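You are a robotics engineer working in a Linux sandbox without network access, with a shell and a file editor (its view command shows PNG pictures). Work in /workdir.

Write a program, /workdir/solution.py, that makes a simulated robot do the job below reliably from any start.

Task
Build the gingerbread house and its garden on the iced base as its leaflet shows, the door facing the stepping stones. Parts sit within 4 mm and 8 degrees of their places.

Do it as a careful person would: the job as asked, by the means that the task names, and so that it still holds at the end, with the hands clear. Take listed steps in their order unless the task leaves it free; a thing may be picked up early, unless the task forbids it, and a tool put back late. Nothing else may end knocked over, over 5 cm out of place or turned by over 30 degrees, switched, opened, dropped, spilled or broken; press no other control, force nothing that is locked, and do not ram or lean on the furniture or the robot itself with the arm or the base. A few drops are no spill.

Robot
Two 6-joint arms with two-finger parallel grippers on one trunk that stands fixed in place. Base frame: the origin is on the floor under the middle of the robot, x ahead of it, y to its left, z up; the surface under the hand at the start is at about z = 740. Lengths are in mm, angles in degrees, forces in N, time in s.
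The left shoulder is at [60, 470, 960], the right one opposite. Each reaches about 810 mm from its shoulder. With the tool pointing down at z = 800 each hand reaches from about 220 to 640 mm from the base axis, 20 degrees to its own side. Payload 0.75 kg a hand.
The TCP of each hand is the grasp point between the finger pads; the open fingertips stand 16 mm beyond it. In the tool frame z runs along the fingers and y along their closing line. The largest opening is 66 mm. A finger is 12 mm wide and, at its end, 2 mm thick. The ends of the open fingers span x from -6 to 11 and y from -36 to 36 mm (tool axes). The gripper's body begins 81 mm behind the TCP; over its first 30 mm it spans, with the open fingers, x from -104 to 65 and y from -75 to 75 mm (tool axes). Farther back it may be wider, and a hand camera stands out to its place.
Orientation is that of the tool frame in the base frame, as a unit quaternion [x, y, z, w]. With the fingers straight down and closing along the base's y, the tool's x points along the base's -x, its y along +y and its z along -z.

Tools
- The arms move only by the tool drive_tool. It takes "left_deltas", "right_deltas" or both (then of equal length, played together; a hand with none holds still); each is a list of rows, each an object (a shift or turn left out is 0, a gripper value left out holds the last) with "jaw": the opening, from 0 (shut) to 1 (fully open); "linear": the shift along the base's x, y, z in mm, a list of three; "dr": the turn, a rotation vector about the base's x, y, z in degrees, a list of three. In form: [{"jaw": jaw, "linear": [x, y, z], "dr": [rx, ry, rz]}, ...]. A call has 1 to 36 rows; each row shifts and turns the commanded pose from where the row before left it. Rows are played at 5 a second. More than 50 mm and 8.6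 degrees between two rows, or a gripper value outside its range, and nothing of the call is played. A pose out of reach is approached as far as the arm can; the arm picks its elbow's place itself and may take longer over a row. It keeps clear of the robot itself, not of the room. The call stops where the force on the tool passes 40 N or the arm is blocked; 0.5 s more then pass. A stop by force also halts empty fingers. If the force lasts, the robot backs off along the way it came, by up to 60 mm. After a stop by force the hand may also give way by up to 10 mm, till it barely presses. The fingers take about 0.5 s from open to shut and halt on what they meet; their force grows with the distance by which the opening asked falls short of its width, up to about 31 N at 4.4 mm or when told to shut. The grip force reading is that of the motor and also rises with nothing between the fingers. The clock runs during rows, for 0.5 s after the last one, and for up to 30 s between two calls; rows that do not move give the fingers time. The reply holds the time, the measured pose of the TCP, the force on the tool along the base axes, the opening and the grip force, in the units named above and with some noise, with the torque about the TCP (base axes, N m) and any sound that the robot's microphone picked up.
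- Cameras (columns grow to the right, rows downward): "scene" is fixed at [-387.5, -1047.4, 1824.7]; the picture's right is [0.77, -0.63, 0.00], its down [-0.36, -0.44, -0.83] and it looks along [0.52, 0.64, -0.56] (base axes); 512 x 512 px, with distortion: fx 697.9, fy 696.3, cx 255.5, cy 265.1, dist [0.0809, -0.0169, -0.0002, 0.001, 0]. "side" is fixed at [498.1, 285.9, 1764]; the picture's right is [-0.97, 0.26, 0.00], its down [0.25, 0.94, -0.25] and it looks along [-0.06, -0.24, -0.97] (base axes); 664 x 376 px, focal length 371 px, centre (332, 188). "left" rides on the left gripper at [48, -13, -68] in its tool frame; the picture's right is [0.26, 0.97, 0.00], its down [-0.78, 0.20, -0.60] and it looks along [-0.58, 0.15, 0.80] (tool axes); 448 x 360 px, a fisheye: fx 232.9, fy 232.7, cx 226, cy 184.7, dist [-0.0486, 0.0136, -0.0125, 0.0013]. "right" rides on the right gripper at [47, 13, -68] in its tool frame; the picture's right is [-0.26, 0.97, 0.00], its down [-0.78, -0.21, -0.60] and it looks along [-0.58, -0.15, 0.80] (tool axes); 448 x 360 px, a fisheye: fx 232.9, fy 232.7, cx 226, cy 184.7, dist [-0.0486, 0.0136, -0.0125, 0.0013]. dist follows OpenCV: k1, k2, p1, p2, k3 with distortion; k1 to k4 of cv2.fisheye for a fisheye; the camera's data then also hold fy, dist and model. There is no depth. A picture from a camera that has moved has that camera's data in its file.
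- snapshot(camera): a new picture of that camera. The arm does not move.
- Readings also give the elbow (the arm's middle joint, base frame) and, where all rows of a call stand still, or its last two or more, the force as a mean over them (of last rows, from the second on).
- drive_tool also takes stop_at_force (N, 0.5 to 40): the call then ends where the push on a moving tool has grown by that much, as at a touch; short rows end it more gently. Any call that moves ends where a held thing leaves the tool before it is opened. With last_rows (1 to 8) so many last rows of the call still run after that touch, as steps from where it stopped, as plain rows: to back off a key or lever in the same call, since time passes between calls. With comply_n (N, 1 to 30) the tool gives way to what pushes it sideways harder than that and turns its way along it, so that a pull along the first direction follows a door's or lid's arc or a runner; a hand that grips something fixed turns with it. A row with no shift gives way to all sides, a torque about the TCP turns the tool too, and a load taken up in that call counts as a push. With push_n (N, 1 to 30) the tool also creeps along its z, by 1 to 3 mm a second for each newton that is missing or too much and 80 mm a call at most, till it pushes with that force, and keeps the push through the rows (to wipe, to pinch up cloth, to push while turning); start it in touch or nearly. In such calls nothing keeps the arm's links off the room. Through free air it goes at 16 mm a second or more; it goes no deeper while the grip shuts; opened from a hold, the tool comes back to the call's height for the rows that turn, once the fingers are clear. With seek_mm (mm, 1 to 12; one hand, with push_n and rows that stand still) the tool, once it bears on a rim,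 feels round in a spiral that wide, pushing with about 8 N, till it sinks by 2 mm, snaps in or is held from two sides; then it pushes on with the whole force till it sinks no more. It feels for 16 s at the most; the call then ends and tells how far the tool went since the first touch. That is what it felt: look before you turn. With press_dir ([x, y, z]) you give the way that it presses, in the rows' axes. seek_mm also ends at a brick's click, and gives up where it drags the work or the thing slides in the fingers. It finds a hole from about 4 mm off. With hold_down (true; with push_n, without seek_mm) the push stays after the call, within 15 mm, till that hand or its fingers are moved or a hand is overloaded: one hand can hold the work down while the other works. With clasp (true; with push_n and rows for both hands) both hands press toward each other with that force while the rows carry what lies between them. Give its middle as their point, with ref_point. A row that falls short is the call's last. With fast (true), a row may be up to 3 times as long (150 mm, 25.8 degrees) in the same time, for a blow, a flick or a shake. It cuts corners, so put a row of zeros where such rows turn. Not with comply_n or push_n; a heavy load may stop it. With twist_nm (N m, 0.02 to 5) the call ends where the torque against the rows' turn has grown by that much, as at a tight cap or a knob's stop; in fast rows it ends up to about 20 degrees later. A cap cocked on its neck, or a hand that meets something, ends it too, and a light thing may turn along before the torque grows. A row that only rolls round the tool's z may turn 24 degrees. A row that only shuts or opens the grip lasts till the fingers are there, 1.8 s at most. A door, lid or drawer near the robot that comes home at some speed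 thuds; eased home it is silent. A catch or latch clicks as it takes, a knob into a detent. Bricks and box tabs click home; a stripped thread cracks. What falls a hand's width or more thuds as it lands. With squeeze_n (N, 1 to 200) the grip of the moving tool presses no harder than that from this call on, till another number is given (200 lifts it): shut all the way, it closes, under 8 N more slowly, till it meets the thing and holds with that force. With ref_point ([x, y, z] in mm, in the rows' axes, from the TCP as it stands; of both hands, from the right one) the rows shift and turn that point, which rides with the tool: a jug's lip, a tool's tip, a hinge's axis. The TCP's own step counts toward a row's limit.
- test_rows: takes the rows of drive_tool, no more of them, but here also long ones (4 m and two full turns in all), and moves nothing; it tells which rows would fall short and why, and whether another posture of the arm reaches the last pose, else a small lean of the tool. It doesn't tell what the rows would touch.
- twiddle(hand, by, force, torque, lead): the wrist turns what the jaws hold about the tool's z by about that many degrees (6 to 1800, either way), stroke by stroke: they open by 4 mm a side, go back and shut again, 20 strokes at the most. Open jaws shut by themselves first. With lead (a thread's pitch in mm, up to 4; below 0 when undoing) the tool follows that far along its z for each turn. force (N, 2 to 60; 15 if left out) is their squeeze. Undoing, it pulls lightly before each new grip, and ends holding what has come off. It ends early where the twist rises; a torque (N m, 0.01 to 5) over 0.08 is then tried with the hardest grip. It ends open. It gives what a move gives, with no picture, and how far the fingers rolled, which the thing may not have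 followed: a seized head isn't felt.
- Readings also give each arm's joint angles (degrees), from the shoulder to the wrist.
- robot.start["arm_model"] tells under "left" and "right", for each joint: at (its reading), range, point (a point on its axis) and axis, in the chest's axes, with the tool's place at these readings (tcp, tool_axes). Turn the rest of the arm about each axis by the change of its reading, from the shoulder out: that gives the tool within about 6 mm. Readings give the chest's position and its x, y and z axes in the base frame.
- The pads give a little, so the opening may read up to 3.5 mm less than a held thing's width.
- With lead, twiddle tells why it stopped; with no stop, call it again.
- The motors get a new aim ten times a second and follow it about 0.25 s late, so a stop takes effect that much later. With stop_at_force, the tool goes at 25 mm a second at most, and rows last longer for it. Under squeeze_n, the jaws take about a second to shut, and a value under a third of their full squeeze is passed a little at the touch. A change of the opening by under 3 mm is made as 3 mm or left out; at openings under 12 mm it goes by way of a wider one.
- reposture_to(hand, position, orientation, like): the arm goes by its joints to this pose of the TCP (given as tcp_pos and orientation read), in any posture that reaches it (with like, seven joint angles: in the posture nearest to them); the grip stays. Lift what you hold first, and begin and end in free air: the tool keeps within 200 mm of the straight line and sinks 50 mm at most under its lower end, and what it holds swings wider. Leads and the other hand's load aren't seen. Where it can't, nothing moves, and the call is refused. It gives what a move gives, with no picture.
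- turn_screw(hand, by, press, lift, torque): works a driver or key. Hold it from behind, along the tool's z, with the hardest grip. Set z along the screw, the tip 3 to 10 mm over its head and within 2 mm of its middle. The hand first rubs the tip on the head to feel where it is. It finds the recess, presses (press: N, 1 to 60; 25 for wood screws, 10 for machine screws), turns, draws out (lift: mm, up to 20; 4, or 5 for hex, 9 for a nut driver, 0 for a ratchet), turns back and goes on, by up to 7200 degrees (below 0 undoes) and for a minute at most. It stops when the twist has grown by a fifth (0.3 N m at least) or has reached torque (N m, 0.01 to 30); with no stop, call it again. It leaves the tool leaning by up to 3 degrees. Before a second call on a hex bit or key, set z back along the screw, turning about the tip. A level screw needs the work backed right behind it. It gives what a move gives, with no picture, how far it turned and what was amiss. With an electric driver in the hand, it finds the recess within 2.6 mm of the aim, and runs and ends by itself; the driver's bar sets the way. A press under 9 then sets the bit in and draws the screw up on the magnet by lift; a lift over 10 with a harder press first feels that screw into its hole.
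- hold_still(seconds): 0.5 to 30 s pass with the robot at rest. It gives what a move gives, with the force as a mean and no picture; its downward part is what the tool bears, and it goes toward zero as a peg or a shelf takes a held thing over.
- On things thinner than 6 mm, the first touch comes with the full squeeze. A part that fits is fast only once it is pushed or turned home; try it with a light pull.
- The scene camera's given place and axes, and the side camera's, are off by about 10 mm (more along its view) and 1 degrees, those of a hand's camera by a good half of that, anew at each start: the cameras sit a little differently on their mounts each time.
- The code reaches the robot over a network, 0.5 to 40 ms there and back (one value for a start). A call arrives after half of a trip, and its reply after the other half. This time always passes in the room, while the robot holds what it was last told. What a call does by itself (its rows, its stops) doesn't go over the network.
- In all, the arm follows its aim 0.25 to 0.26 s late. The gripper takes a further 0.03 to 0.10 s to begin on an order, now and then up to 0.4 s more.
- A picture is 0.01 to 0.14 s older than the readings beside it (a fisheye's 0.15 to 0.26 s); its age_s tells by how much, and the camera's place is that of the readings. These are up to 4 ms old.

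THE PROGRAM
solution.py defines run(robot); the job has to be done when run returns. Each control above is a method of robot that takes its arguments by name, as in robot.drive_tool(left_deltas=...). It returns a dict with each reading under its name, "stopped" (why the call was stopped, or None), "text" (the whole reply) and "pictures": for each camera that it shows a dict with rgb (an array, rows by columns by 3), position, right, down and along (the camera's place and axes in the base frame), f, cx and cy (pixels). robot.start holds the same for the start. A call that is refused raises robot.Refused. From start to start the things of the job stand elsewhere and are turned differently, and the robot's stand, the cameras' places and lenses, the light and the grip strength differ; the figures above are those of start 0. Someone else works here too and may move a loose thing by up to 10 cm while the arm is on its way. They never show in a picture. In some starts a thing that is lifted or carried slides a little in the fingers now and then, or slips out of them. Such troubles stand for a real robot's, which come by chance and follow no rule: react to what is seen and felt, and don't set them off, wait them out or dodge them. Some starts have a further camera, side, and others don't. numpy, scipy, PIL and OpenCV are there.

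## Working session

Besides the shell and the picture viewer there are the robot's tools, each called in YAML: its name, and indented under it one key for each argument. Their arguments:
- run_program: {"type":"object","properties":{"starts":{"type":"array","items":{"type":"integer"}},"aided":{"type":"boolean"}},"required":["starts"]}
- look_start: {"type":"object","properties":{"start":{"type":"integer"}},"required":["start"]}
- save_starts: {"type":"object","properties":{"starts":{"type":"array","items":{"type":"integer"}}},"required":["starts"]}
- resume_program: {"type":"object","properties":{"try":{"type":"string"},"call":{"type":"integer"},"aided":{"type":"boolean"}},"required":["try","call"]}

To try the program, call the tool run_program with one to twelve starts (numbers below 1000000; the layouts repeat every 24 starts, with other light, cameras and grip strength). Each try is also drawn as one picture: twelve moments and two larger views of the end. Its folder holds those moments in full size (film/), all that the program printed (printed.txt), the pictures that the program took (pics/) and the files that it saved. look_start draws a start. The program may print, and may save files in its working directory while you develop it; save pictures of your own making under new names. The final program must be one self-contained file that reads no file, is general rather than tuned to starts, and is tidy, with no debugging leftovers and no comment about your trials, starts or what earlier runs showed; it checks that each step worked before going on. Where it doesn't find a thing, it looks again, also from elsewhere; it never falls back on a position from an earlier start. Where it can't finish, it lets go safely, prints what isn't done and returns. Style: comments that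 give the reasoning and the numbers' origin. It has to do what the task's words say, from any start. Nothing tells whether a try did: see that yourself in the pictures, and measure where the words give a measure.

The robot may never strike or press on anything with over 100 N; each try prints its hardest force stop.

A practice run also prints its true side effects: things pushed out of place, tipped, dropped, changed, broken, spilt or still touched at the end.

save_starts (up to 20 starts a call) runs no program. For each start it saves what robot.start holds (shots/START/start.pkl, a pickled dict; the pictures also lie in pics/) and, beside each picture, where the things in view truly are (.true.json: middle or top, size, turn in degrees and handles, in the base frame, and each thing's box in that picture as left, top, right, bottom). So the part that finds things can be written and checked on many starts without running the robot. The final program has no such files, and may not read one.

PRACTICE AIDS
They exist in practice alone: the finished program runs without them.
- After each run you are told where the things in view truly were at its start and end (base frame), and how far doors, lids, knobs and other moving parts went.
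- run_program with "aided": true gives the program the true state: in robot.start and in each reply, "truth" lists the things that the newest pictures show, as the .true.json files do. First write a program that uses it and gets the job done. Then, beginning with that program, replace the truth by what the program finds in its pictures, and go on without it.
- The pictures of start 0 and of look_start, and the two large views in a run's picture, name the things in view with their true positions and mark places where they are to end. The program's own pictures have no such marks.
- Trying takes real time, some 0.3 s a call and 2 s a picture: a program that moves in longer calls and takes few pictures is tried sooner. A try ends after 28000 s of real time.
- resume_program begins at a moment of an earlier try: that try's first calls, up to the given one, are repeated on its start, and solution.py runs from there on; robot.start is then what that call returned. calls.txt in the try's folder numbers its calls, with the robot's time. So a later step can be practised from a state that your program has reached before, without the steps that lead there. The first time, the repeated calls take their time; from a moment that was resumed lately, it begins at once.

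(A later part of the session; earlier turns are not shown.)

run_program:
  starts: [112,113,114,115,116,117,118,119,120,121,122,123]
  aided: true

```text
start 112: the program ran to its end; ended at 1334 s after 974 calls; force stops 0; side effects: none; picture: runs/032_start112/film.png
truly, at the start (base frame, mm): iced base middle [632.0, -109.0, 749.0], turned -96.0 degrees; side wall middle [566.0, 185.0, 775.0], turned -86.0 degrees; footed tree half middle [482.0, 224.0, 779.0], turned -86.0 degrees; pointed tree half middle [487.0, 135.0, 782.0], turned -86.0 degrees; side wall middle [607.0, 187.0, 775.0], turned -86.0 degrees; footed tree half middle [528.0, 137.0, 779.0], turned -86.0 degrees; pointed tree half middle [523.0, 227.0, 782.0], turned -86.0 degrees; door gable middle [689.0, 192.0, 791.0], turned -86.0 degrees; window gable middle [648.0, 190.0, 791.0], turned -86.0 degrees; chocolate fence middle [439.0, 243.0, 764.0], turned -86.0 degrees; chocolate fence middle [444.0, 177.0, 764.0], turned -86.0 degrees; chocolate fence middle [448.0, 111.0, 764.0], turned -86.0 degrees; lollipop middle [308.0, -168.0, 747.0], turned -97.0 degrees; roof panel middle [610.0, -433.0, 755.0], turned 89.0 degrees; lollipop middle [425.0, -163.0, 747.0], turned 28.0 degrees; roof panel middle [770.0, -415.0, 755.0], turned 165.0 degrees
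truly, at the end (base frame, mm): iced base middle [338.0, -88.0, 749.0], turned -96.0 degrees; side wall middle [573.0, 187.0, 775.0], turned -88.0 degrees; footed tree half middle [480.0, 229.0, 779.0], turned -88.0 degrees; pointed tree half middle [483.0, 139.0, 782.0], turned -88.0 degrees; side wall middle [606.0, 189.0, 775.0], turned -88.0 degrees; footed tree half middle [535.0, 141.0, 779.0], turned -88.0 degrees; pointed tree half middle [532.0, 231.0, 782.0], turned -88.0 degrees; door gable middle [685.0, 192.0, 791.0], turned -88.0 degrees; window gable middle [644.0, 190.0, 790.0], turned -88.0 degrees; chocolate fence middle [444.0, 248.0, 764.0], turned -88.0 degrees; chocolate fence middle [444.0, 182.0, 765.0], turned -88.0 degrees; chocolate fence middle [449.0, 116.0, 764.0], turned -88.0 degrees; lollipop middle [285.0, -86.0, 776.0], turned -115.0 degrees; roof panel middle [610.0, -433.0, 755.0], turned 89.0 degrees; lollipop middle [296.0, 0.0, 776.0], turned 174.0 degrees; roof panel middle [770.0, -415.0, 755.0], turned 165.0 degrees
Looking again: the right hand has lost its load.
The house and its garden are built.

start 113: the program ran to its end; ended at 785 s after 540 calls; force stops 0; side effects: none; picture: runs/032_start113/film.png
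truly, at the start (base frame, mm): iced base middle [537.0, 42.0, 749.0], turned -89.0 degrees; side wall middle [507.0, 317.0, 775.0], turned -88.0 degrees; footed tree half middle [423.0, 358.0, 779.0], turned -88.0 degrees; pointed tree half middle [427.0, 268.0, 782.0], turned -88.0 degrees; side wall middle [548.0, 318.0, 775.0], turned -88.0 degrees; footed tree half middle [468.0, 270.0, 779.0], turned -88.0 degrees; pointed tree half middle [464.0, 360.0, 782.0], turned -88.0 degrees; door gable middle [630.0, 322.0, 791.0], turned -88.0 degrees; window gable middle [589.0, 320.0, 791.0], turned -88.0 degrees; chocolate fence middle [382.0, 377.0, 764.0], turned -88.0 degrees; chocolate fence middle [384.0, 311.0, 764.0], turned -88.0 degrees; chocolate fence middle [387.0, 245.0, 764.0], turned -88.0 degrees; lollipop middle [345.0, -9.0, 747.0], turned 55.0 degrees; roof panel middle [549.0, -207.0, 755.0], turned 18.0 degrees; lollipop middle [674.0, -70.0, 747.0], turned 19.0 degrees; roof panel middle [658.0, -200.0, 755.0], turned 0.0 degrees
truly, at the end (base frame, mm): iced base middle [341.0, 35.0, 749.0], turned -92.0 degrees; side wall middle [507.0, 317.0, 775.0], turned -88.0 degrees; footed tree half middle [423.0, 358.0, 779.0], turned -88.0 degrees; pointed tree half middle [427.0, 268.0, 782.0], turned -88.0 degrees; side wall middle [548.0, 318.0, 775.0], turned -88.0 degrees; footed tree half middle [468.0, 270.0, 779.0], turned -88.0 degrees; pointed tree half middle [464.0, 360.0, 782.0], turned -88.0 degrees; door gable middle [630.0, 322.0, 791.0], turned -88.0 degrees; window gable middle [589.0, 320.0, 791.0], turned -88.0 degrees; chocolate fence middle [382.0, 377.0, 764.0], turned -88.0 degrees; chocolate fence middle [384.0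, 311.0, 764.0], turned -88.0 degrees; chocolate fence middle [387.0, 245.0, 764.0], turned -88.0 degrees; lollipop middle [295.0, 123.0, 776.0], turned 169.0 degrees; roof panel middle [549.0, -207.0, 755.0], turned 18.0 degrees; lollipop middle [291.0, 34.0, 776.0], turned -169.0 degrees; roof panel middle [658.0, -200.0, 755.0], turned 0.0 degrees
The house and its garden are built.

start 114: the program ran to its end; ended at 941 s after 656 calls; force stops 0; side effects: none; picture: runs/032_start114/film.png
truly, at the start (base frame, mm): iced base middle [535.0, -165.0, 749.0], turned -90.0 degrees; side wall middle [517.0, 110.0, 775.0], turned -88.0 degrees; footed tree half middle [433.0, 152.0, 779.0], turned -88.0 degrees; pointed tree half middle [437.0, 62.0, 782.0], turned -88.0 degrees; side wall middle [558.0, 112.0, 775.0], turned -88.0 degrees; footed tree half middle [478.0, 64.0, 779.0], turned -88.0 degrees; pointed tree half middle [474.0, 153.0, 782.0], turned -88.0 degrees; door gable middle [640.0, 116.0, 791.0], turned -88.0 degrees; window gable middle [599.0, 114.0, 791.0], turned -88.0 degrees; chocolate fence middle [391.0, 171.0, 764.0], turned -88.0 degrees; chocolate fence middle [394.0, 105.0, 764.0], turned -88.0 degrees; chocolate fence middle [397.0, 39.0, 764.0], turned -88.0 degrees; lollipop middle [666.0, -254.0, 748.0], turned 133.0 degrees; roof panel middle [319.0, -243.0, 755.0], turned -55.0 degrees; lollipop middle [362.0, -71.0, 747.0], turned 159.0 degrees; roof panel middle [586.0, -468.0, 755.0], turned 51.0 degrees
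truly, at the end (base frame, mm): iced base middle [535.0, -165.0, 749.0], turned -90.0 degrees; side wall middle [518.0, 109.0, 775.0], turned -88.0 degrees; footed tree half middle [425.0, 150.0, 779.0], turned -88.0 degrees; pointed tree half middle [428.0, 60.0, 782.0], turned -88.0 degrees; side wall middle [559.0, 111.0, 775.0], turned -88.0 degrees; footed tree half middle [470.0, 62.0, 779.0], turned -88.0 degrees; pointed tree half middle [465.0, 152.0, 782.0], turned -88.0 degrees; door gable middle [629.0, 114.0, 791.0], turned -88.0 degrees; window gable middle [588.0, 112.0, 790.0], turned -88.0 degrees; chocolate fence middle [388.0, 170.0, 764.0], turned -88.0 degrees; chocolate fence middle [391.0, 104.0, 764.0], turned -88.0 degrees; chocolate fence middle [393.0, 38.0, 764.0], turned -88.0 degrees; lollipop middle [481.0, -166.0, 776.0], turned -71.0 degrees; roof panel middle [319.0, -243.0, 755.0], turned -55.0 degrees; lollipop middle [481.0, -79.0, 776.0], turned 87.0 degrees; roof panel middle [586.0, -468.0, 755.0], turned 51.0 degrees
The lollipop is not at its place.
The house and its garden are built.

start 115: the program did not end by itself; ended at 202 s after 113 calls; force stops 0; side effects: none; picture: runs/032_start115/film.png
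truly, at the start (base frame, mm): iced base middle [536.0, -48.0, 749.0], turned -90.0 degrees; side wall middle [497.0, 226.0, 775.0], turned -88.0 degrees; footed tree half middle [413.0, 269.0, 779.0], turned -88.0 degrees; pointed tree half middle [416.0, 179.0, 782.0], turned -88.0 degrees; side wall middle [538.0, 227.0, 775.0], turned -88.0 degrees; footed tree half middle [457.0, 180.0, 779.0], turned -88.0 degrees; pointed tree half middle [454.0, 270.0, 782.0], turned -88.0 degrees; door gable middle [620.0, 230.0, 791.0], turned -88.0 degrees; window gable middle [579.0, 228.0, 791.0], turned -88.0 degrees; chocolate fence middle [372.0, 289.0, 764.0], turned -88.0 degrees; chocolate fence middle [374.0, 223.0, 764.0], turned -88.0 degrees; chocolate fence middle [375.0, 157.0, 764.0], turned -88.0 degrees; lollipop middle [339.0, -2.0, 747.0], turned 7.0 degrees; roof panel middle [217.0, -300.0, 755.0], turned 176.0 degrees; lollipop middle [392.0, -105.0, 747.0], turned -109.0 degrees; roof panel middle [764.0, -339.0, 755.0], turned -47.0 degrees
truly, at the end (base frame, mm): iced base middle [536.0, -48.0, 749.0], turned -90.0 degrees; side wall middle [497.0, 226.0, 775.0], turned -88.0 degrees; footed tree half middle [413.0, 269.0, 779.0], turned -88.0 degrees; pointed tree half middle [416.0, 179.0, 782.0], turned -88.0 degrees; side wall middle [538.0, 227.0, 775.0], turned -88.0 degrees; footed tree half middle [457.0, 180.0, 779.0], turned -88.0 degrees; pointed tree half middle [454.0, 270.0, 782.0], turned -88.0 degrees; door gable middle [620.0, 230.0, 791.0], turned -88.0 degrees; window gable middle [579.0, 228.0, 791.0], turned -88.0 degrees; chocolate fence middle [372.0, 289.0, 764.0], turned -88.0 degrees; chocolate fence middle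 [374.0, 223.0, 764.0], turned -88.0 degrees; chocolate fence middle [375.0, 157.0, 764.0], turned -88.0 degrees; lollipop middle [339.0, -2.0, 747.0], turned 7.0 degrees; roof panel middle [217.0, -300.0, 755.0], turned 176.0 degrees; lollipop middle [392.0, -105.0, 747.0], turned -109.0 degrees; roof panel middle [764.0, -339.0, 755.0], turned -47.0 degrees

start 116: the program ran to its end; ended at 1352 s after 946 calls; force stops 0; side effects: none; picture: runs/032_start116/film.png
truly, at the start (base frame, mm): iced base middle [538.0, -41.0, 749.0], turned -3.0 degrees; side wall middle [509.0, 231.0, 775.0], turned -87.0 degrees; footed tree half middle [424.0, 272.0, 779.0], turned -87.0 degrees; pointed tree half middle [429.0, 182.0, 782.0], turned -87.0 degrees; side wall middle [550.0, 233.0, 775.0], turned -87.0 degrees; footed tree half middle [470.0, 184.0, 779.0], turned -87.0 degrees; pointed tree half middle [465.0, 274.0, 782.0], turned -87.0 degrees; door gable middle [631.0, 238.0, 791.0], turned -87.0 degrees; window gable middle [591.0, 236.0, 791.0], turned -87.0 degrees; chocolate fence middle [382.0, 290.0, 764.0], turned -87.0 degrees; chocolate fence middle [386.0, 225.0, 764.0], turned -87.0 degrees; chocolate fence middle [389.0, 159.0, 764.0], turned -87.0 degrees; lollipop middle [445.0, -438.0, 747.0], turned -68.0 degrees; roof panel middle [528.0, -313.0, 755.0], turned -9.0 degrees; lollipop middle [482.0, -183.0, 747.0], turned 65.0 degrees; roof panel middle [638.0, -279.0, 755.0], turned -7.0 degrees
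truly, at the end (base frame, mm): iced base middle [360.0, 0.0, 749.0], turned -5.0 degrees; side wall middle [509.0, 231.0, 775.0], turned -87.0 degrees; footed tree half middle [424.0, 272.0, 779.0], turned -87.0 degrees; pointed tree half middle [429.0, 182.0, 782.0], turned -87.0 degrees; side wall middle [550.0, 233.0, 775.0], turned -87.0 degrees; footed tree half middle [470.0, 184.0, 779.0], turned -87.0 degrees; pointed tree half middle [465.0, 274.0, 782.0], turned -87.0 degrees; door gable middle [631.0, 238.0, 791.0], turned -87.0 degrees; window gable middle [591.0, 236.0, 791.0], turned -87.0 degrees; chocolate fence middle [382.0, 290.0, 764.0], turned -87.0 degrees; chocolate fence middle [386.0, 225.0, 764.0], turned -87.0 degrees; chocolate fence middle [389.0, 159.0, 764.0], turned -87.0 degrees; lollipop middle [272.0, -43.0, 776.0], turned -134.0 degrees; roof panel middle [528.0, -313.0, 755.0], turned -9.0 degrees; lollipop middle [355.0, -191.0, 748.0], turned -91.0 degrees; roof panel middle [638.0, -279.0, 755.0], turned -7.0 degrees
Looking again: no stem can be found.
Looking again: the right hand has lost its load.

start 117: the program ran to its end; ended at 1340 s after 1021 calls; force stops 0; side effects: none; picture: runs/032_start117/film.png
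truly, at the start (base frame, mm): iced base middle [538.0, 41.0, 749.0], turned -88.0 degrees; side wall middle [524.0, 330.0, 775.0], turned -101.0 degrees; footed tree half middle [452.0, 390.0, 779.0], turned -101.0 degrees; pointed tree half middle [435.0, 302.0, 782.0], turned -101.0 degrees; side wall middle [564.0, 322.0, 775.0], turned -101.0 degrees; footed tree half middle [475.0, 294.0, 779.0], turned -101.0 degrees; pointed tree half middle [493.0, 382.0, 782.0], turned -101.0 degrees; door gable middle [645.0, 306.0, 791.0], turned -101.0 degrees; window gable middle [605.0, 314.0, 791.0], turned -101.0 degrees; chocolate fence middle [416.0, 418.0, 764.0], turned -101.0 degrees; chocolate fence middle [403.0, 354.0, 764.0], turned -101.0 degrees; chocolate fence middle [391.0, 289.0, 764.0], turned -101.0 degrees; lollipop middle [592.0, -307.0, 747.0], turned -123.0 degrees; roof panel middle [586.0, -182.0, 755.0], turned -1.0 degrees; lollipop middle [385.0, -70.0, 747.0], turned -176.0 degrees; roof panel middle [711.0, -262.0, 755.0], turned -153.0 degrees
truly, at the end (base frame, mm): iced base middle [332.0, 73.0, 749.0], turned -93.0 degrees; side wall middle [470.0, 330.0, 775.0], turned -100.0 degrees; footed tree half middle [388.0, 390.0, 779.0], turned -100.0 degrees; pointed tree half middle [372.0, 302.0, 782.0], turned -100.0 degrees; side wall middle [506.0, 324.0, 775.0], turned -100.0 degrees; footed tree half middle [412.0, 295.0, 779.0], turned -100.0 degrees; pointed tree half middle [428.0, 383.0, 782.0], turned -100.0 degrees; door gable middle [580.0, 311.0, 791.0], turned -100.0 degrees; window gable middle [547.0, 317.0, 791.0], turned -100.0 degrees; chocolate fence middle [356.0, 417.0, 764.0], turned -100.0 degrees; chocolate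 fence middle [344.0, 352.0, 764.0], turned -100.0 degrees; chocolate fence middle [333.0, 287.0, 764.0], turned -100.0 degrees; lollipop middle [273.0, 62.0, 765.0], turned -136.0 degrees; roof panel middle [586.0, -182.0, 755.0], turned -1.0 degrees; lollipop middle [284.0, 163.0, 776.0], turned 19.0 degrees; roof panel middle [711.0, -262.0, 755.0], turned -153.0 degrees
Looking again: the right arm did not get there: it lags.
The lollipop is not at its place.

start 118: the program did not end by itself; ended at 175 s after 109 calls; force stops 0; side effects: none; picture: runs/032_start118/film.png
truly, at the start (base frame, mm): iced base middle [539.0, 89.0, 749.0], turned -86.0 degrees; side wall middle [510.0, 388.0, 775.0], turned -84.0 degrees; footed tree half middle [424.0, 423.0, 779.0], turned -84.0 degrees; pointed tree half middle [434.0, 334.0, 782.0], turned -84.0 degrees; side wall middle [551.0, 392.0, 775.0], turned -84.0 degrees; footed tree half middle [474.0, 339.0, 779.0], turned -84.0 degrees; pointed tree half middle [464.0, 428.0, 782.0], turned -84.0 degrees; door gable middle [632.0, 402.0, 791.0], turned -84.0 degrees; window gable middle [592.0, 397.0, 791.0], turned -84.0 degrees; chocolate fence middle [380.0, 440.0, 764.0], turned -84.0 degrees; chocolate fence middle [388.0, 374.0, 764.0], turned -84.0 degrees; chocolate fence middle [395.0, 308.0, 764.0], turned -84.0 degrees; lollipop middle [351.0, 58.0, 747.0], turned 127.0 degrees; roof panel middle [569.0, -147.0, 755.0], turned 8.0 degrees; lollipop middle [344.0, -17.0, 747.0], turned -28.0 degrees; roof panel middle [749.0, -218.0, 755.0], turned 23.0 degrees
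truly, at the end (base frame, mm): iced base middle [539.0, 89.0, 749.0], turned -86.0 degrees; side wall middle [510.0, 388.0, 775.0], turned -84.0 degrees; footed tree half middle [424.0, 423.0, 779.0], turned -84.0 degrees; pointed tree half middle [434.0, 334.0, 782.0], turned -84.0 degrees; side wall middle [551.0, 392.0, 775.0], turned -84.0 degrees; footed tree half middle [474.0, 339.0, 779.0], turned -84.0 degrees; pointed tree half middle [464.0, 428.0, 782.0], turned -84.0 degrees; door gable middle [632.0, 402.0, 791.0], turned -84.0 degrees; window gable middle [592.0, 397.0, 791.0], turned -84.0 degrees; chocolate fence middle [380.0, 440.0, 764.0], turned -84.0 degrees; chocolate fence middle [388.0, 374.0, 764.0], turned -84.0 degrees; chocolate fence middle [395.0, 308.0, 764.0], turned -84.0 degrees; lollipop middle [351.0, 58.0, 747.0], turned 127.0 degrees; roof panel middle [569.0, -147.0, 755.0], turned 8.0 degrees; lollipop middle [344.0, -17.0, 747.0], turned -28.0 degrees; roof panel middle [749.0, -218.0, 755.0], turned 23.0 degrees

start 119: the program ran to its end; ended at 687 s after 466 calls; force stops 0; side effects: none; picture: runs/032_start119/film.png
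truly, at the start (base frame, mm): iced base middle [563.0, -21.0, 749.0], turned -92.0 degrees; side wall middle [494.0, 272.0, 775.0], turned -89.0 degrees; footed tree half middle [412.0, 316.0, 779.0], turned -89.0 degrees; pointed tree half middle [413.0, 226.0, 782.0], turned -89.0 degrees; side wall middle [535.0, 273.0, 775.0], turned -89.0 degrees; footed tree half middle [454.0, 227.0, 779.0], turned -89.0 degrees; pointed tree half middle [453.0, 317.0, 782.0], turned -89.0 degrees; door gable middle [617.0, 274.0, 791.0], turned -89.0 degrees; window gable middle [576.0, 274.0, 791.0], turned -89.0 degrees; chocolate fence middle [370.0, 336.0, 764.0], turned -89.0 degrees; chocolate fence middle [371.0, 270.0, 764.0], turned -89.0 degrees; chocolate fence middle [373.0, 204.0, 764.0], turned -89.0 degrees; lollipop middle [341.0, -261.0, 747.0], turned 160.0 degrees; roof panel middle [313.0, -36.0, 755.0], turned 11.0 degrees; lollipop middle [404.0, 59.0, 747.0], turned 170.0 degrees; roof panel middle [661.0, -279.0, 755.0], turned -13.0 degrees
truly, at the end (base frame, mm): iced base middle [323.0, 15.0, 749.0], turned -102.0 degrees; side wall middle [494.0, 272.0, 775.0], turned -89.0 degrees; footed tree half middle [412.0, 316.0, 779.0], turned -89.0 degrees; pointed tree half middle [413.0, 226.0, 782.0], turned -89.0 degrees; side wall middle [535.0, 273.0, 775.0], turned -89.0 degrees; footed tree half middle [454.0, 227.0, 779.0], turned -89.0 degrees; pointed tree half middle [453.0, 317.0, 782.0], turned -89.0 degrees; door gable middle [617.0, 274.0, 791.0], turned -89.0 degrees; window gable middle [576.0, 274.0, 791.0], turned -89.0 degrees; chocolate fence middle [370.0, 336.0, 764.0], turned -89.0 degrees; chocolate fence middle [371.0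, 270.0, 764.0], turned -89.0 degrees; chocolate fence middle [373.0, 204.0, 764.0], turned -89.0 degrees; lollipop middle [272.0, 21.0, 776.0], turned -176.0 degrees; roof panel middle [262.0, -216.0, 755.0], turned -1.0 degrees; lollipop middle [290.0, 111.0, 776.0], turned -11.0 degrees; roof panel middle [661.0, -279.0, 755.0], turned -13.0 degrees
The house and its garden are built.

start 120: the program ran to its end; ended at 1078 s after 767 calls; force stops 0; side effects: house pop2 is still touched; picture: runs/032_start120/film.png
truly, at the start (base frame, mm): iced base middle [505.0, 56.0, 749.0], turned 179.0 degrees; side wall middle [463.0, 319.0, 775.0], turned -86.0 degrees; footed tree half middle [378.0, 357.0, 779.0], turned -86.0 degrees; pointed tree half middle [385.0, 268.0, 782.0], turned -86.0 degrees; side wall middle [504.0, 322.0, 775.0], turned -86.0 degrees; footed tree half middle [426.0, 271.0, 779.0], turned -86.0 degrees; pointed tree half middle [419.0, 361.0, 782.0], turned -86.0 degrees; door gable middle [586.0, 329.0, 791.0], turned -86.0 degrees; window gable middle [545.0, 325.0, 791.0], turned -86.0 degrees; chocolate fence middle [336.0, 375.0, 764.0], turned -86.0 degrees; chocolate fence middle [341.0, 309.0, 764.0], turned -86.0 degrees; chocolate fence middle [346.0, 244.0, 764.0], turned -86.0 degrees; lollipop middle [394.0, -201.0, 776.0], turned -178.0 degrees; roof panel middle [557.0, -132.0, 755.0], turned -6.0 degrees; lollipop middle [552.0, -277.0, 747.0], turned 61.0 degrees; roof panel middle [700.0, -283.0, 755.0], turned -146.0 degrees
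truly, at the end (base frame, mm): iced base middle [366.0, 50.0, 749.0], turned -177.0 degrees; side wall middle [463.0, 319.0, 775.0], turned -86.0 degrees; footed tree half middle [378.0, 357.0, 779.0], turned -86.0 degrees; pointed tree half middle [385.0, 268.0, 782.0], turned -86.0 degrees; side wall middle [504.0, 322.0, 775.0], turned -86.0 degrees; footed tree half middle [426.0, 271.0, 779.0], turned -86.0 degrees; pointed tree half middle [419.0, 361.0, 782.0], turned -86.0 degrees; door gable middle [586.0, 329.0, 791.0], turned -86.0 degrees; window gable middle [545.0, 325.0, 791.0], turned -86.0 degrees; chocolate fence middle [336.0, 375.0, 764.0], turned -86.0 degrees; chocolate fence middle [341.0, 309.0, 764.0], turned -86.0 degrees; chocolate fence middle [346.0, 244.0, 764.0], turned -86.0 degrees; lollipop middle [450.0, 105.0, 776.0], turned -110.0 degrees; roof panel middle [557.0, -132.0, 755.0], turned -6.0 degrees; lollipop middle [294.0, -315.0, 977.0], turned 63.0 degrees; roof panel middle [700.0, -283.0, 755.0], turned -146.0 degrees
Looking again: the lollipop does not go in.
Looking again: no free spot for the lollipop.
Looking again: no free spot for the lollipop.
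Looking again: no free spot for the lollipop.

start 121: the program ran to its end; ended at 997 s after 656 calls; force stops 0; side effects: none; picture: runs/032_start121/film.png
truly, at the start (base frame, mm): iced base middle [556.0, 67.0, 749.0], turned 174.0 degrees; side wall middle [495.0, 310.0, 775.0], turned -91.0 degrees; footed tree half middle [413.0, 356.0, 779.0], turned -91.0 degrees; pointed tree half middle [412.0, 266.0, 782.0], turned -91.0 degrees; side wall middle [536.0, 310.0, 775.0], turned -91.0 degrees; footed tree half middle [453.0, 265.0, 779.0], turned -91.0 degrees; pointed tree half middle [454.0, 355.0, 782.0], turned -91.0 degrees; door gable middle [618.0, 309.0, 791.0], turned -91.0 degrees; window gable middle [577.0, 309.0, 791.0], turned -91.0 degrees; chocolate fence middle [372.0, 377.0, 764.0], turned -91.0 degrees; chocolate fence middle [372.0, 311.0, 764.0], turned -91.0 degrees; chocolate fence middle [371.0, 245.0, 764.0], turned -91.0 degrees; lollipop middle [375.0, -121.0, 747.0], turned 175.0 degrees; roof panel middle [223.0, -213.0, 755.0], turned -25.0 degrees; lollipop middle [308.0, -15.0, 747.0], turned 91.0 degrees; roof panel middle [768.0, -276.0, 755.0], turned -113.0 degrees
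truly, at the end (base frame, mm): iced base middle [359.0, 65.0, 749.0], turned 179.0 degrees; side wall middle [495.0, 310.0, 775.0], turned -91.0 degrees; footed tree half middle [413.0, 356.0, 779.0], turned -91.0 degrees; pointed tree half middle [412.0, 266.0, 782.0], turned -91.0 degrees; side wall middle [536.0, 310.0, 775.0], turned -91.0 degrees; footed tree half middle [453.0, 265.0, 779.0], turned -91.0 degrees; pointed tree half middle [454.0, 355.0, 782.0], turned -91.0 degrees; door gable middle [618.0, 309.0, 791.0], turned -91.0 degrees; window gable middle [577.0, 309.0, 791.0], turned -91.0 degrees; chocolate fence middle [372.0, 377.0, 764.0], turned -91.0 degrees; chocolate fence middle [372.0, 311.0, 764.0], turned -91.0 degrees; chocolate fence middle [371.0, 245.0, 764.0], turned -91.0 degrees; lollipop middle [445.0, 118.0, 776.0], turned -19.0 degrees; roof panel middle [223.0, -213.0, 755.0], turned -25.0 degrees; lollipop middle [359.0, 119.0, 776.0], turned 172.0 degrees; roof panel middle [768.0, -276.0, 755.0], turned -113.0 degrees
Looking again: the stem is no longer where it was.
The house and its garden are built.

start 122: the program ran to its end; ended at 1284 s after 942 calls; force stops 0; side effects: none; picture: runs/032_start122/film.png
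truly, at the start (base frame, mm): iced base middle [472.0, 41.0, 749.0], turned 86.0 degrees; side wall middle [464.0, 318.0, 775.0], turned -89.0 degrees; footed tree half middle [382.0, 362.0, 779.0], turned -89.0 degrees; pointed tree half middle [383.0, 272.0, 782.0], turned -89.0 degrees; side wall middle [505.0, 319.0, 775.0], turned -89.0 degrees; footed tree half middle [424.0, 273.0, 779.0], turned -89.0 degrees; pointed tree half middle [423.0, 363.0, 782.0], turned -89.0 degrees; door gable middle [587.0, 320.0, 791.0], turned -89.0 degrees; window gable middle [546.0, 319.0, 791.0], turned -89.0 degrees; chocolate fence middle [340.0, 382.0, 764.0], turned -89.0 degrees; chocolate fence middle [341.0, 316.0, 764.0], turned -89.0 degrees; chocolate fence middle [342.0, 250.0, 764.0], turned -89.0 degrees; lollipop middle [747.0, -249.0, 747.0], turned -103.0 degrees; roof panel middle [555.0, -223.0, 755.0], turned -10.0 degrees; lollipop middle [632.0, -54.0, 747.0], turned -4.0 degrees; roof panel middle [658.0, -200.0, 755.0], turned 0.0 degrees
truly, at the end (base frame, mm): iced base middle [337.0, 21.0, 749.0], turned 88.0 degrees; side wall middle [464.0, 318.0, 775.0], turned -89.0 degrees; footed tree half middle [382.0, 362.0, 779.0], turned -89.0 degrees; pointed tree half middle [383.0, 272.0, 782.0], turned -89.0 degrees; side wall middle [505.0, 319.0, 775.0], turned -89.0 degrees; footed tree half middle [424.0, 273.0, 779.0], turned -89.0 degrees; pointed tree half middle [423.0, 363.0, 782.0], turned -89.0 degrees; door gable middle [587.0, 320.0, 791.0], turned -89.0 degrees; window gable middle [546.0, 319.0, 791.0], turned -89.0 degrees; chocolate fence middle [340.0, 382.0, 764.0], turned -89.0 degrees; chocolate fence middle [341.0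, 316.0, 764.0], turned -89.0 degrees; chocolate fence middle [342.0, 250.0, 764.0], turned -89.0 degrees; lollipop middle [389.0, 19.0, 776.0], turned -18.0 degrees; roof panel middle [555.0, -223.0, 755.0], turned -10.0 degrees; lollipop middle [385.0, -64.0, 776.0], turned 123.0 degrees; roof panel middle [658.0, -200.0, 755.0], turned 0.0 degrees
Looking again: the lollipop does not go in.
The lollipop is not at its place.
The house and its garden are built.

start 123: the program ran to its end; ended at 616 s after 419 calls; force stops 0; side effects: none; picture: runs/032_start123/film.png
truly, at the start (base frame, mm): iced base middle [449.0, 77.0, 749.0], turned 180.0 degrees; side wall middle [467.0, 318.0, 775.0], turned -89.0 degrees; footed tree half middle [384.0, 361.0, 779.0], turned -89.0 degrees; pointed tree half middle [386.0, 271.0, 782.0], turned -89.0 degrees; side wall middle [508.0, 319.0, 775.0], turned -89.0 degrees; footed tree half middle [427.0, 272.0, 779.0], turned -89.0 degrees; pointed tree half middle [425.0, 362.0, 782.0], turned -89.0 degrees; door gable middle [590.0, 321.0, 791.0], turned -89.0 degrees; window gable middle [549.0, 320.0, 791.0], turned -89.0 degrees; chocolate fence middle [342.0, 381.0, 764.0], turned -89.0 degrees; chocolate fence middle [344.0, 315.0, 764.0], turned -89.0 degrees; chocolate fence middle [345.0, 249.0, 764.0], turned -89.0 degrees; lollipop middle [361.0, -136.0, 747.0], turned 164.0 degrees; roof panel middle [554.0, -166.0, 755.0], turned 14.0 degrees; lollipop middle [281.0, -287.0, 747.0], turned 37.0 degrees; roof panel middle [731.0, -183.0, 755.0], turned -8.0 degrees
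truly, at the end (base frame, mm): iced base middle [347.0, 58.0, 749.0], turned -178.0 degrees; side wall middle [467.0, 318.0, 775.0], turned -89.0 degrees; footed tree half middle [384.0, 361.0, 779.0], turned -89.0 degrees; pointed tree half middle [386.0, 271.0, 782.0], turned -89.0 degrees; side wall middle [508.0, 319.0, 775.0], turned -89.0 degrees; footed tree half middle [427.0, 272.0, 779.0], turned -89.0 degrees; pointed tree half middle [425.0, 362.0, 782.0], turned -89.0 degrees; door gable middle [590.0, 321.0, 791.0], turned -89.0 degrees; window gable middle [549.0, 320.0, 791.0], turned -89.0 degrees; chocolate fence middle [342.0, 381.0, 764.0], turned -89.0 degrees; chocolate fence middle [344.0, 315.0, 764.0], turned -89.0 degrees; chocolate fence middle [345.0, 249.0, 764.0], turned -89.0 degrees; lollipop middle [342.0, 112.0, 776.0], turned -6.0 degrees; roof panel middle [554.0, -166.0, 755.0], turned 14.0 degrees; lollipop middle [429.0, 111.0, 776.0], turned 163.0 degrees; roof panel middle [731.0, -183.0, 755.0], turned -8.0 degrees
The house and its garden are built.
```

```bash
cd /workdir; for k in 115 118; do tail -5 runs/032_start$k/note.txt; cat runs/032_start$k/printed.txt; tail -3 runs/032_start$k/calls.txt | cut -c1-300; ls runs/032_start$k; done; dmesg 2>/dev/null | tail -5; free -m; ps aux --sort=-rss | head -5 | cut -c1-200; cat tmp/f1.txt tmp/f2.txt | cut -c1-420
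```

```text
[ 290  159  23] confirm roof [ 764. -338.  756.] 0.82 True m0.92 n239 [-0.5 -0.5  0.6 -0.5  0.3 -0.1] 1
[ 318  168  24] confirm roof [ 218. -299.  758.] 0.77 True m0.95 n238 [ 0.2  0.1  0.1 -0.1 -0.4  0.1] 1
[ 360  181  26] confirm candy stick [ 483. -305.  763.] 0.7 True m0.78 n267 [-0.  -0.1 -0.2 -0.1  0.1  0.3] 2
[ 484  202  27] confirm lollipop [339.  -0. 747.] 0.73 True m0.95 n83 [ 0.6 -1.5 -0.   2.5 -1.1  1.1] 1
111 201.0 s drive_tool
112 201.7 s drive_tool
113 201.7 s snapshot
calls.txt
film
film.png
log.pkl
note.txt
pics
printed.txt
solution.py
[ 292  149  23] confirm roof [ 566. -147.  756.] 0.9 True m0.97 n238 [-0.2  0.4 -0.6 -0.1 -0.9  0.2] 1
[ 316  156  24] confirm roof [ 747. -217.  756.] 0.84 True m0.95 n239 [ 0.1 -0.2 -0.7 -0.2 -0.1  0. ] 1
[ 347  165  25] confirm candy stick [ 479. -168.  763.] 0.77 True m0.86 n138 [ 0.6  1.  -1.7 -0.1 -0.1  0.2] 1
[ 386  175  26] confirm lollipop [347.  57. 747.] 0.81 True m1.00 n76 [ 0.4 -0.6  0.   0.6 -2.3 -0.2] 1
107 174.7 s drive_tool
108 175.4 s drive_tool
109 175.4 s snapshot
calls.txt
film
film.png
log.pkl
note.txt
pics
printed.txt
solution.py
               total        used        free      shared  buff/cache   available
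Mem:            3984         383        3194          13         652        3601
Swap:              0           0           0
USER       PID %CPU %MEM    VSZ   RSS TTY      STAT START   TIME COMMAND
root         1  0.4  0.3  67244 15260 ?        S<Ll Dec28   3:08 /process_api --firecracker-init --addr 0.0.0.0:2024 --max-ws-buffer-size 32768 --block-local-connections --log-vsock-port 5002 --contro
agent    13260  0.0  0.1   7112  4228 ?        R    00:06   0:00 ps aux --sort=-rss
agent    13262  0.0  0.0   7696  3280 ?        S    00:06   0:00 cut -c1-200
0 base [-160.    0.] wall:L>L1 wall:L>L1 wind:L>L1 door:L>L0 roof:R>R1 roof:R_ roof:R>R2 cand:R>R2 foot:L>L1 foot:L>L0 poin:L~>R2 poin:L~>R3 stem:R>R6 loll:L>L1 loll:R_ loll:L>L1 cap:R>R4 fenc:L>L2 fenc:L>L1 fenc:L>L1 | 1030 s sim, 90 cpu
1 loll:R_ stem:R_ base [-200.    0.] wall:L>L1 wall:L>L1 wind:L>L1 door:L>L0 roof:R>R1 roof:R_ roof:R>R3 cand:R>R2 foot:L>L1 foot:L>L0 poin:L~>R3 poin:L~>R5 stem:L>L3 loll:R_ loll:L>L2 loll:R_ loll:L>L2 cap:R>R3 fenc:L>L2 fenc:L>L1 fenc:L>L1 | 1110 s sim, 160 cpu
2 stem:L_ base [-140.  -20.] wall:L>L2 wall:L>L1 wind:L>L0 door:L>L1 roof:R>R2 roof:R>R0 cand:R>R1 foot:L>L0 foot:L>L0 poin:L~~>L1 poin:L~~>L2 stem:L>L2 loll:R>R1 loll:R>R4 cap:R>R7 fenc:L~>R1 fenc:L>L2 fenc:L>L1 | 1083 s sim, 84 cpu
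3 base [-100.  -60.] wall:L>L2 wall:L>L1 wind:L>L2 door:L>L1 roof:R>R1 roof:R>R1 cand:R>R2 foot:L>L1 foot:L>L0 poin:L~>R4 poin:L~>R2 stem:R>R5 loll:R_ loll:L>L2 loll:R_ loll:L>L1 cap:R>R2 fenc:L>L3 fenc:L>L1 fenc:L>L0 | 979 s sim, 136 cpu
4 loll:L_ base [-180.    0.] wall:L>L1 wall:L>L1 wind:L>L0 door:L>L1 roof:R>R1 roof:R>R0 cand:R>R1 foot:L>L0 foot:L>L0 poin:L~~>L1 poin:L~~>L2 stem:R_ stem:L>L3 loll:R>R2 loll:L>L3 cap:R>R7 fenc:L~>R2 fenc:L>L2 fenc:L>L1 | 1082 s sim, 143 cpu
5 loll:L_ loll:L_ base [-220.   40.] wall:L>L0 wall:L>L0 wind:L>L0 door:L>L0 roof:R>R1 roof:R_ roof:L>L0 cand:R>R4 foot:L>L1 foot:L>L1 poin:L~>R2 poin:L~~>L2 stem:R>R3 loll:L>L4 loll:R_ loll:R>R3 cap:R>R2 fenc:L>L2 fenc:L>L1 fenc:L>L1 | 1103 s sim, 515 cpu
6 stem:L_ base [-180.   60.] wall:L>L0 wall:L>L1 wind:L>L0 door:L>L0 roof:R>R1 roof:R_ roof:L>L0 cand:R>R4 foot:L>L2 foot:L>L1 poin:L~>R2 poin:L~>R3 stem:R>R2 loll:L>L2 loll:R>R3 cap:R>R2 fenc:L>L2 fenc:L>L1 fenc:L>L1 | 1028 s sim, 174 cpu
7 rack [-100.    0.] base [-180.   20.] wall:L>L1 wall:L>L1 wind:L>L0 door:L>L2 roof:R>R2 roof:R>R1 cand:R>R2 foot:L>L1 foot:L>L5 poin:L~~>L2 poin:L~>R5 stem:R>R3 loll:R>R1 loll:R>R2 cap:R>R2 fenc:L~>R3 fenc:L~>R4 fenc:L~>R2 rack [100.   0.] | 1101 s sim, 122 cpu
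8 rack [-140.    0.] roof:R_ loll:R_ base [-220.    0.] wall:L>L1 wall:L>L4 wind:L>L1 door:L>L1 roof:R>R0 roof:R>R1 cand:R>R1 foot:R>R1 foot:L~>R1 poin:L~>R3 poin:L~>R1 stem:R>R2 loll:R>R3 loll:R>R6 cap:R>R1 fenc:L>L2 fenc:L>L5 fenc:L>L5 rack [140.   0.] | 1079 s sim, 128 cpu
9 rack [-100.    0.] base [-100.    0.] wall:L>L2 wall:L>L1 wind:L>L3 door:L>L1 roof:R>R1 roof:R_ roof:R>R1 cand:R>R1 foot:L>L2 foot:L>L1 poin:L~>R2 poin:L~>R6 stem:R>R4 loll:R_ loll:L>L2 loll:R_ loll:R>R6 cap:R>R2 fenc:L>L4 fenc:L>L1 fenc:L>L1 rack [100.   0.] | 1094 s sim, 183 cpu
10 loll:L_ base [-200.   40.] wall:L>L1 wall:L>L2 wind:L>L1 door:L>L1 roof:R>R1 roof:R_ roof:R>R1 cand:R>R1 foot:L~>R2 foot:L>L3 poin:L~>R1 poin:L~>R2 stem:R>R2 loll:L>L4 loll:R_ loll:R>R5 cap:R>R1 fenc:L>L2 fenc:L>L3 fenc:L>L2 | 1070 s sim, 93 cpu
11 loll:R_ roof:R_ base [-200.   20.] wall:L>L1 wall:L>L1 wind:L>L0 door:L>L1 roof:R>R1 roof:R>R2 cand:R>R1 foot:L>L2 foot:L>L3 poin:L~>R6 poin:L~>R2 stem:R>R2 loll:R>R1 loll:R_ loll:R>R1 cap:R>R2 fenc:L>L4 fenc:L~>R6 fenc:L~>R1 | 1141 s sim, 88 cpu
12 rack [-140.    0.] loll:L_ base [-240.    0.] wall:L>L0 wall:L>L1 wind:L>L1 door:L>L0 roof:R>R1 roof:R_ roof:L>L0 cand:R>R2 foot:L>L5 foot:L>L2 poin:L~>R1 poin:L~>R1 stem:R>R2 loll:L>L3 loll:R>R5 cap:R>R1 fenc:L>L2 fenc:L>L2 fenc:L>L2 rack [140.  -0.] | 1097 s sim, 70 cpu
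13 rack [-120.    0.] loll:R_ base [-180.   20.] wall:L>L2 wall:L>L1 wind:L>L6 door:L>L1 roof:R>R0 roof:R>R1 cand:R>R1 foot:L>L3 foot:L>L1 poin:L~>R4 poin:L~>R2 stem:R>R3 loll:R_ loll:L>L1 loll:R>R5 cap:R>R2 fenc:L>L4 fenc:L>L1 fenc:L>L1 rack [120.   0.] | 1022 s sim, 123 cpu
14 roof:R_ base [-220.    0.] wall:L>L0 wall:L>L1 wind:L>L0 door:L>L0 roof:R>R1 roof:R_ roof:L>L1 cand:R>R2 foot:L>L4 foot:L>L1 poin:L~>R1 poin:L~>R5 stem:R>R2 loll:R>R5 loll:R_ loll:R>R3 cap:R>R1 fenc:L>L2 fenc:L>L2 fenc:L>L2 | 1045 s sim, 107 cpu
15 base [-180.   80.] wall:L>L3 wall:L>L1 wind:L>L3 door:L>L1 roof:R>R1 roof:R_ roof:R>R2 cand:R>R1 foot:L>L1 foot:L>L1 poin:L~>R2 poin:L~>R3 stem:R>R4 loll:R_ loll:L>L2 loll:R>R7 cap:R>R3 fenc:L>L4 fenc:L>L10 fenc:L>L1 | 1038 s sim, 145 cpu
16 rack [-140.    0.] base [-40.  20.] loll:R_ base [-60.   0.] wall:L>L7 wall:L~>R2 wind:L~>R5 door:L~>R2 roof:R>R2 roof:R_ roof:L>L3 cand:R>R3 foot:R>R2 foot:L~>R1 poin:L~>R2 poin:L~>R2 stem:R>R2 loll:R>R3 loll:R>R2 cap:R>R1 fenc:L>L3 fenc:R>R3 fenc:L~>R2 rack [140.   0.] | 1245 s sim, 117 cpu
17 loll:R_ base [-220.    0.] wall:L>L0 wall:L>L1 wind:L>L0 door:L>L0 roof:R>R1 roof:R>R3 cand:R>R2 foot:L>L4 foot:L>L1 poin:L~>R1 poin:L~>R3 stem:R>R2 loll:R_ loll:R>R4 loll:R_ loll:R>R3 cap:R>R1 fenc:L>L2 fenc:L>L2 fenc:L>L2 | 1077 s sim, 522 cpu
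18 rack [-140.    0.] wall:R>R2 wall:R>R2 wind:R>R4 door:L~>R1 roof:R>R1 roof:R>R3 cand:R>R2 foot:R>R2 foot:R>R1 poin:L~>R2 poin:L~>R5 stem:R>R2 loll:L>L3 loll:R_ loll:R>R1 cap:R>R1 fenc:R>R5 fenc:R>R2 fenc:R>R1 rack [140.   0.] | 1067 s sim, 186 cpu
19 loll:R_ loll:R_ base [-220.    0.] wall:L>L1 wall:L>L2 wind:L>L1 door:L>L1 roof:R>R0 roof:R_ roof:R>R1 cand:R>R1 foot:L~>R1 foot:L>L3 poin:L~>R3 poin:L~>R2 stem:R>R2 loll:R>R3 loll:R>R4 cap:R>R1 fenc:L>L2 fenc:L>L4 fenc:L>L4 | 1053 s sim, 149 cpu
20 base [-180.   40.] wall:L>L1 wall:L>L1 wind:L>L0 door:L>L1 roof:R>R2 roof:R>R1 cand:R>R1 foot:L>L2 foot:L>L5 poin:L~>R5 poin:L~>R2 stem:R>R2 loll:R>R1 loll:R>R1 cap:R>R1 fenc:L>L4 fenc:L~>R2 fenc:L~>R1 | 986 s sim, 107 cpu
21 rack [-60.   0.] loll:R_ base [-220.   40.] wall:L>L0 wall:L>L0 wind:L>L0 door:L>L0 roof:R>R1 roof:R_ roof:L>L0 cand:R>R3 foot:L>L2 foot:L>L1 poin:L~>R2 poin:L~>R4 stem:R>R2 loll:R_ loll:R>R5 loll:R>R6 cap:R>R1 fenc:L>L2 fenc:L>L1 fenc:L>L1 rack [60.  0.] | 1129 s sim, 152 cpu
22 loll:L_ loll:R_ base [-220.    0.] wall:L>L0 wall:L>L0 wind:L>L0 door:L>L0 roof:R>R1 roof:R_ roof:L>L1 cand:R>R4 foot:L>L2 foot:L>L1 poin:L~>R4 poin:L~>R2 stem:R>R2 loll:L>L2 loll:R>R4 cap:R>R1 fenc:L>L3 fenc:L>L1 fenc:L>L1 | 1058 s sim, 105 cpu
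23 roof:R_ roof:R_ roof:R_ roof:R_ roof:R_ roof:R_ roof:R_ roof:R_ wall:L>L3 wall:L~>R5 TROUBLE no window gable can be reached [('step', 2642), ('build_in', 2618), ('take', 2522)] | 347 s sim, 44 cpu
```

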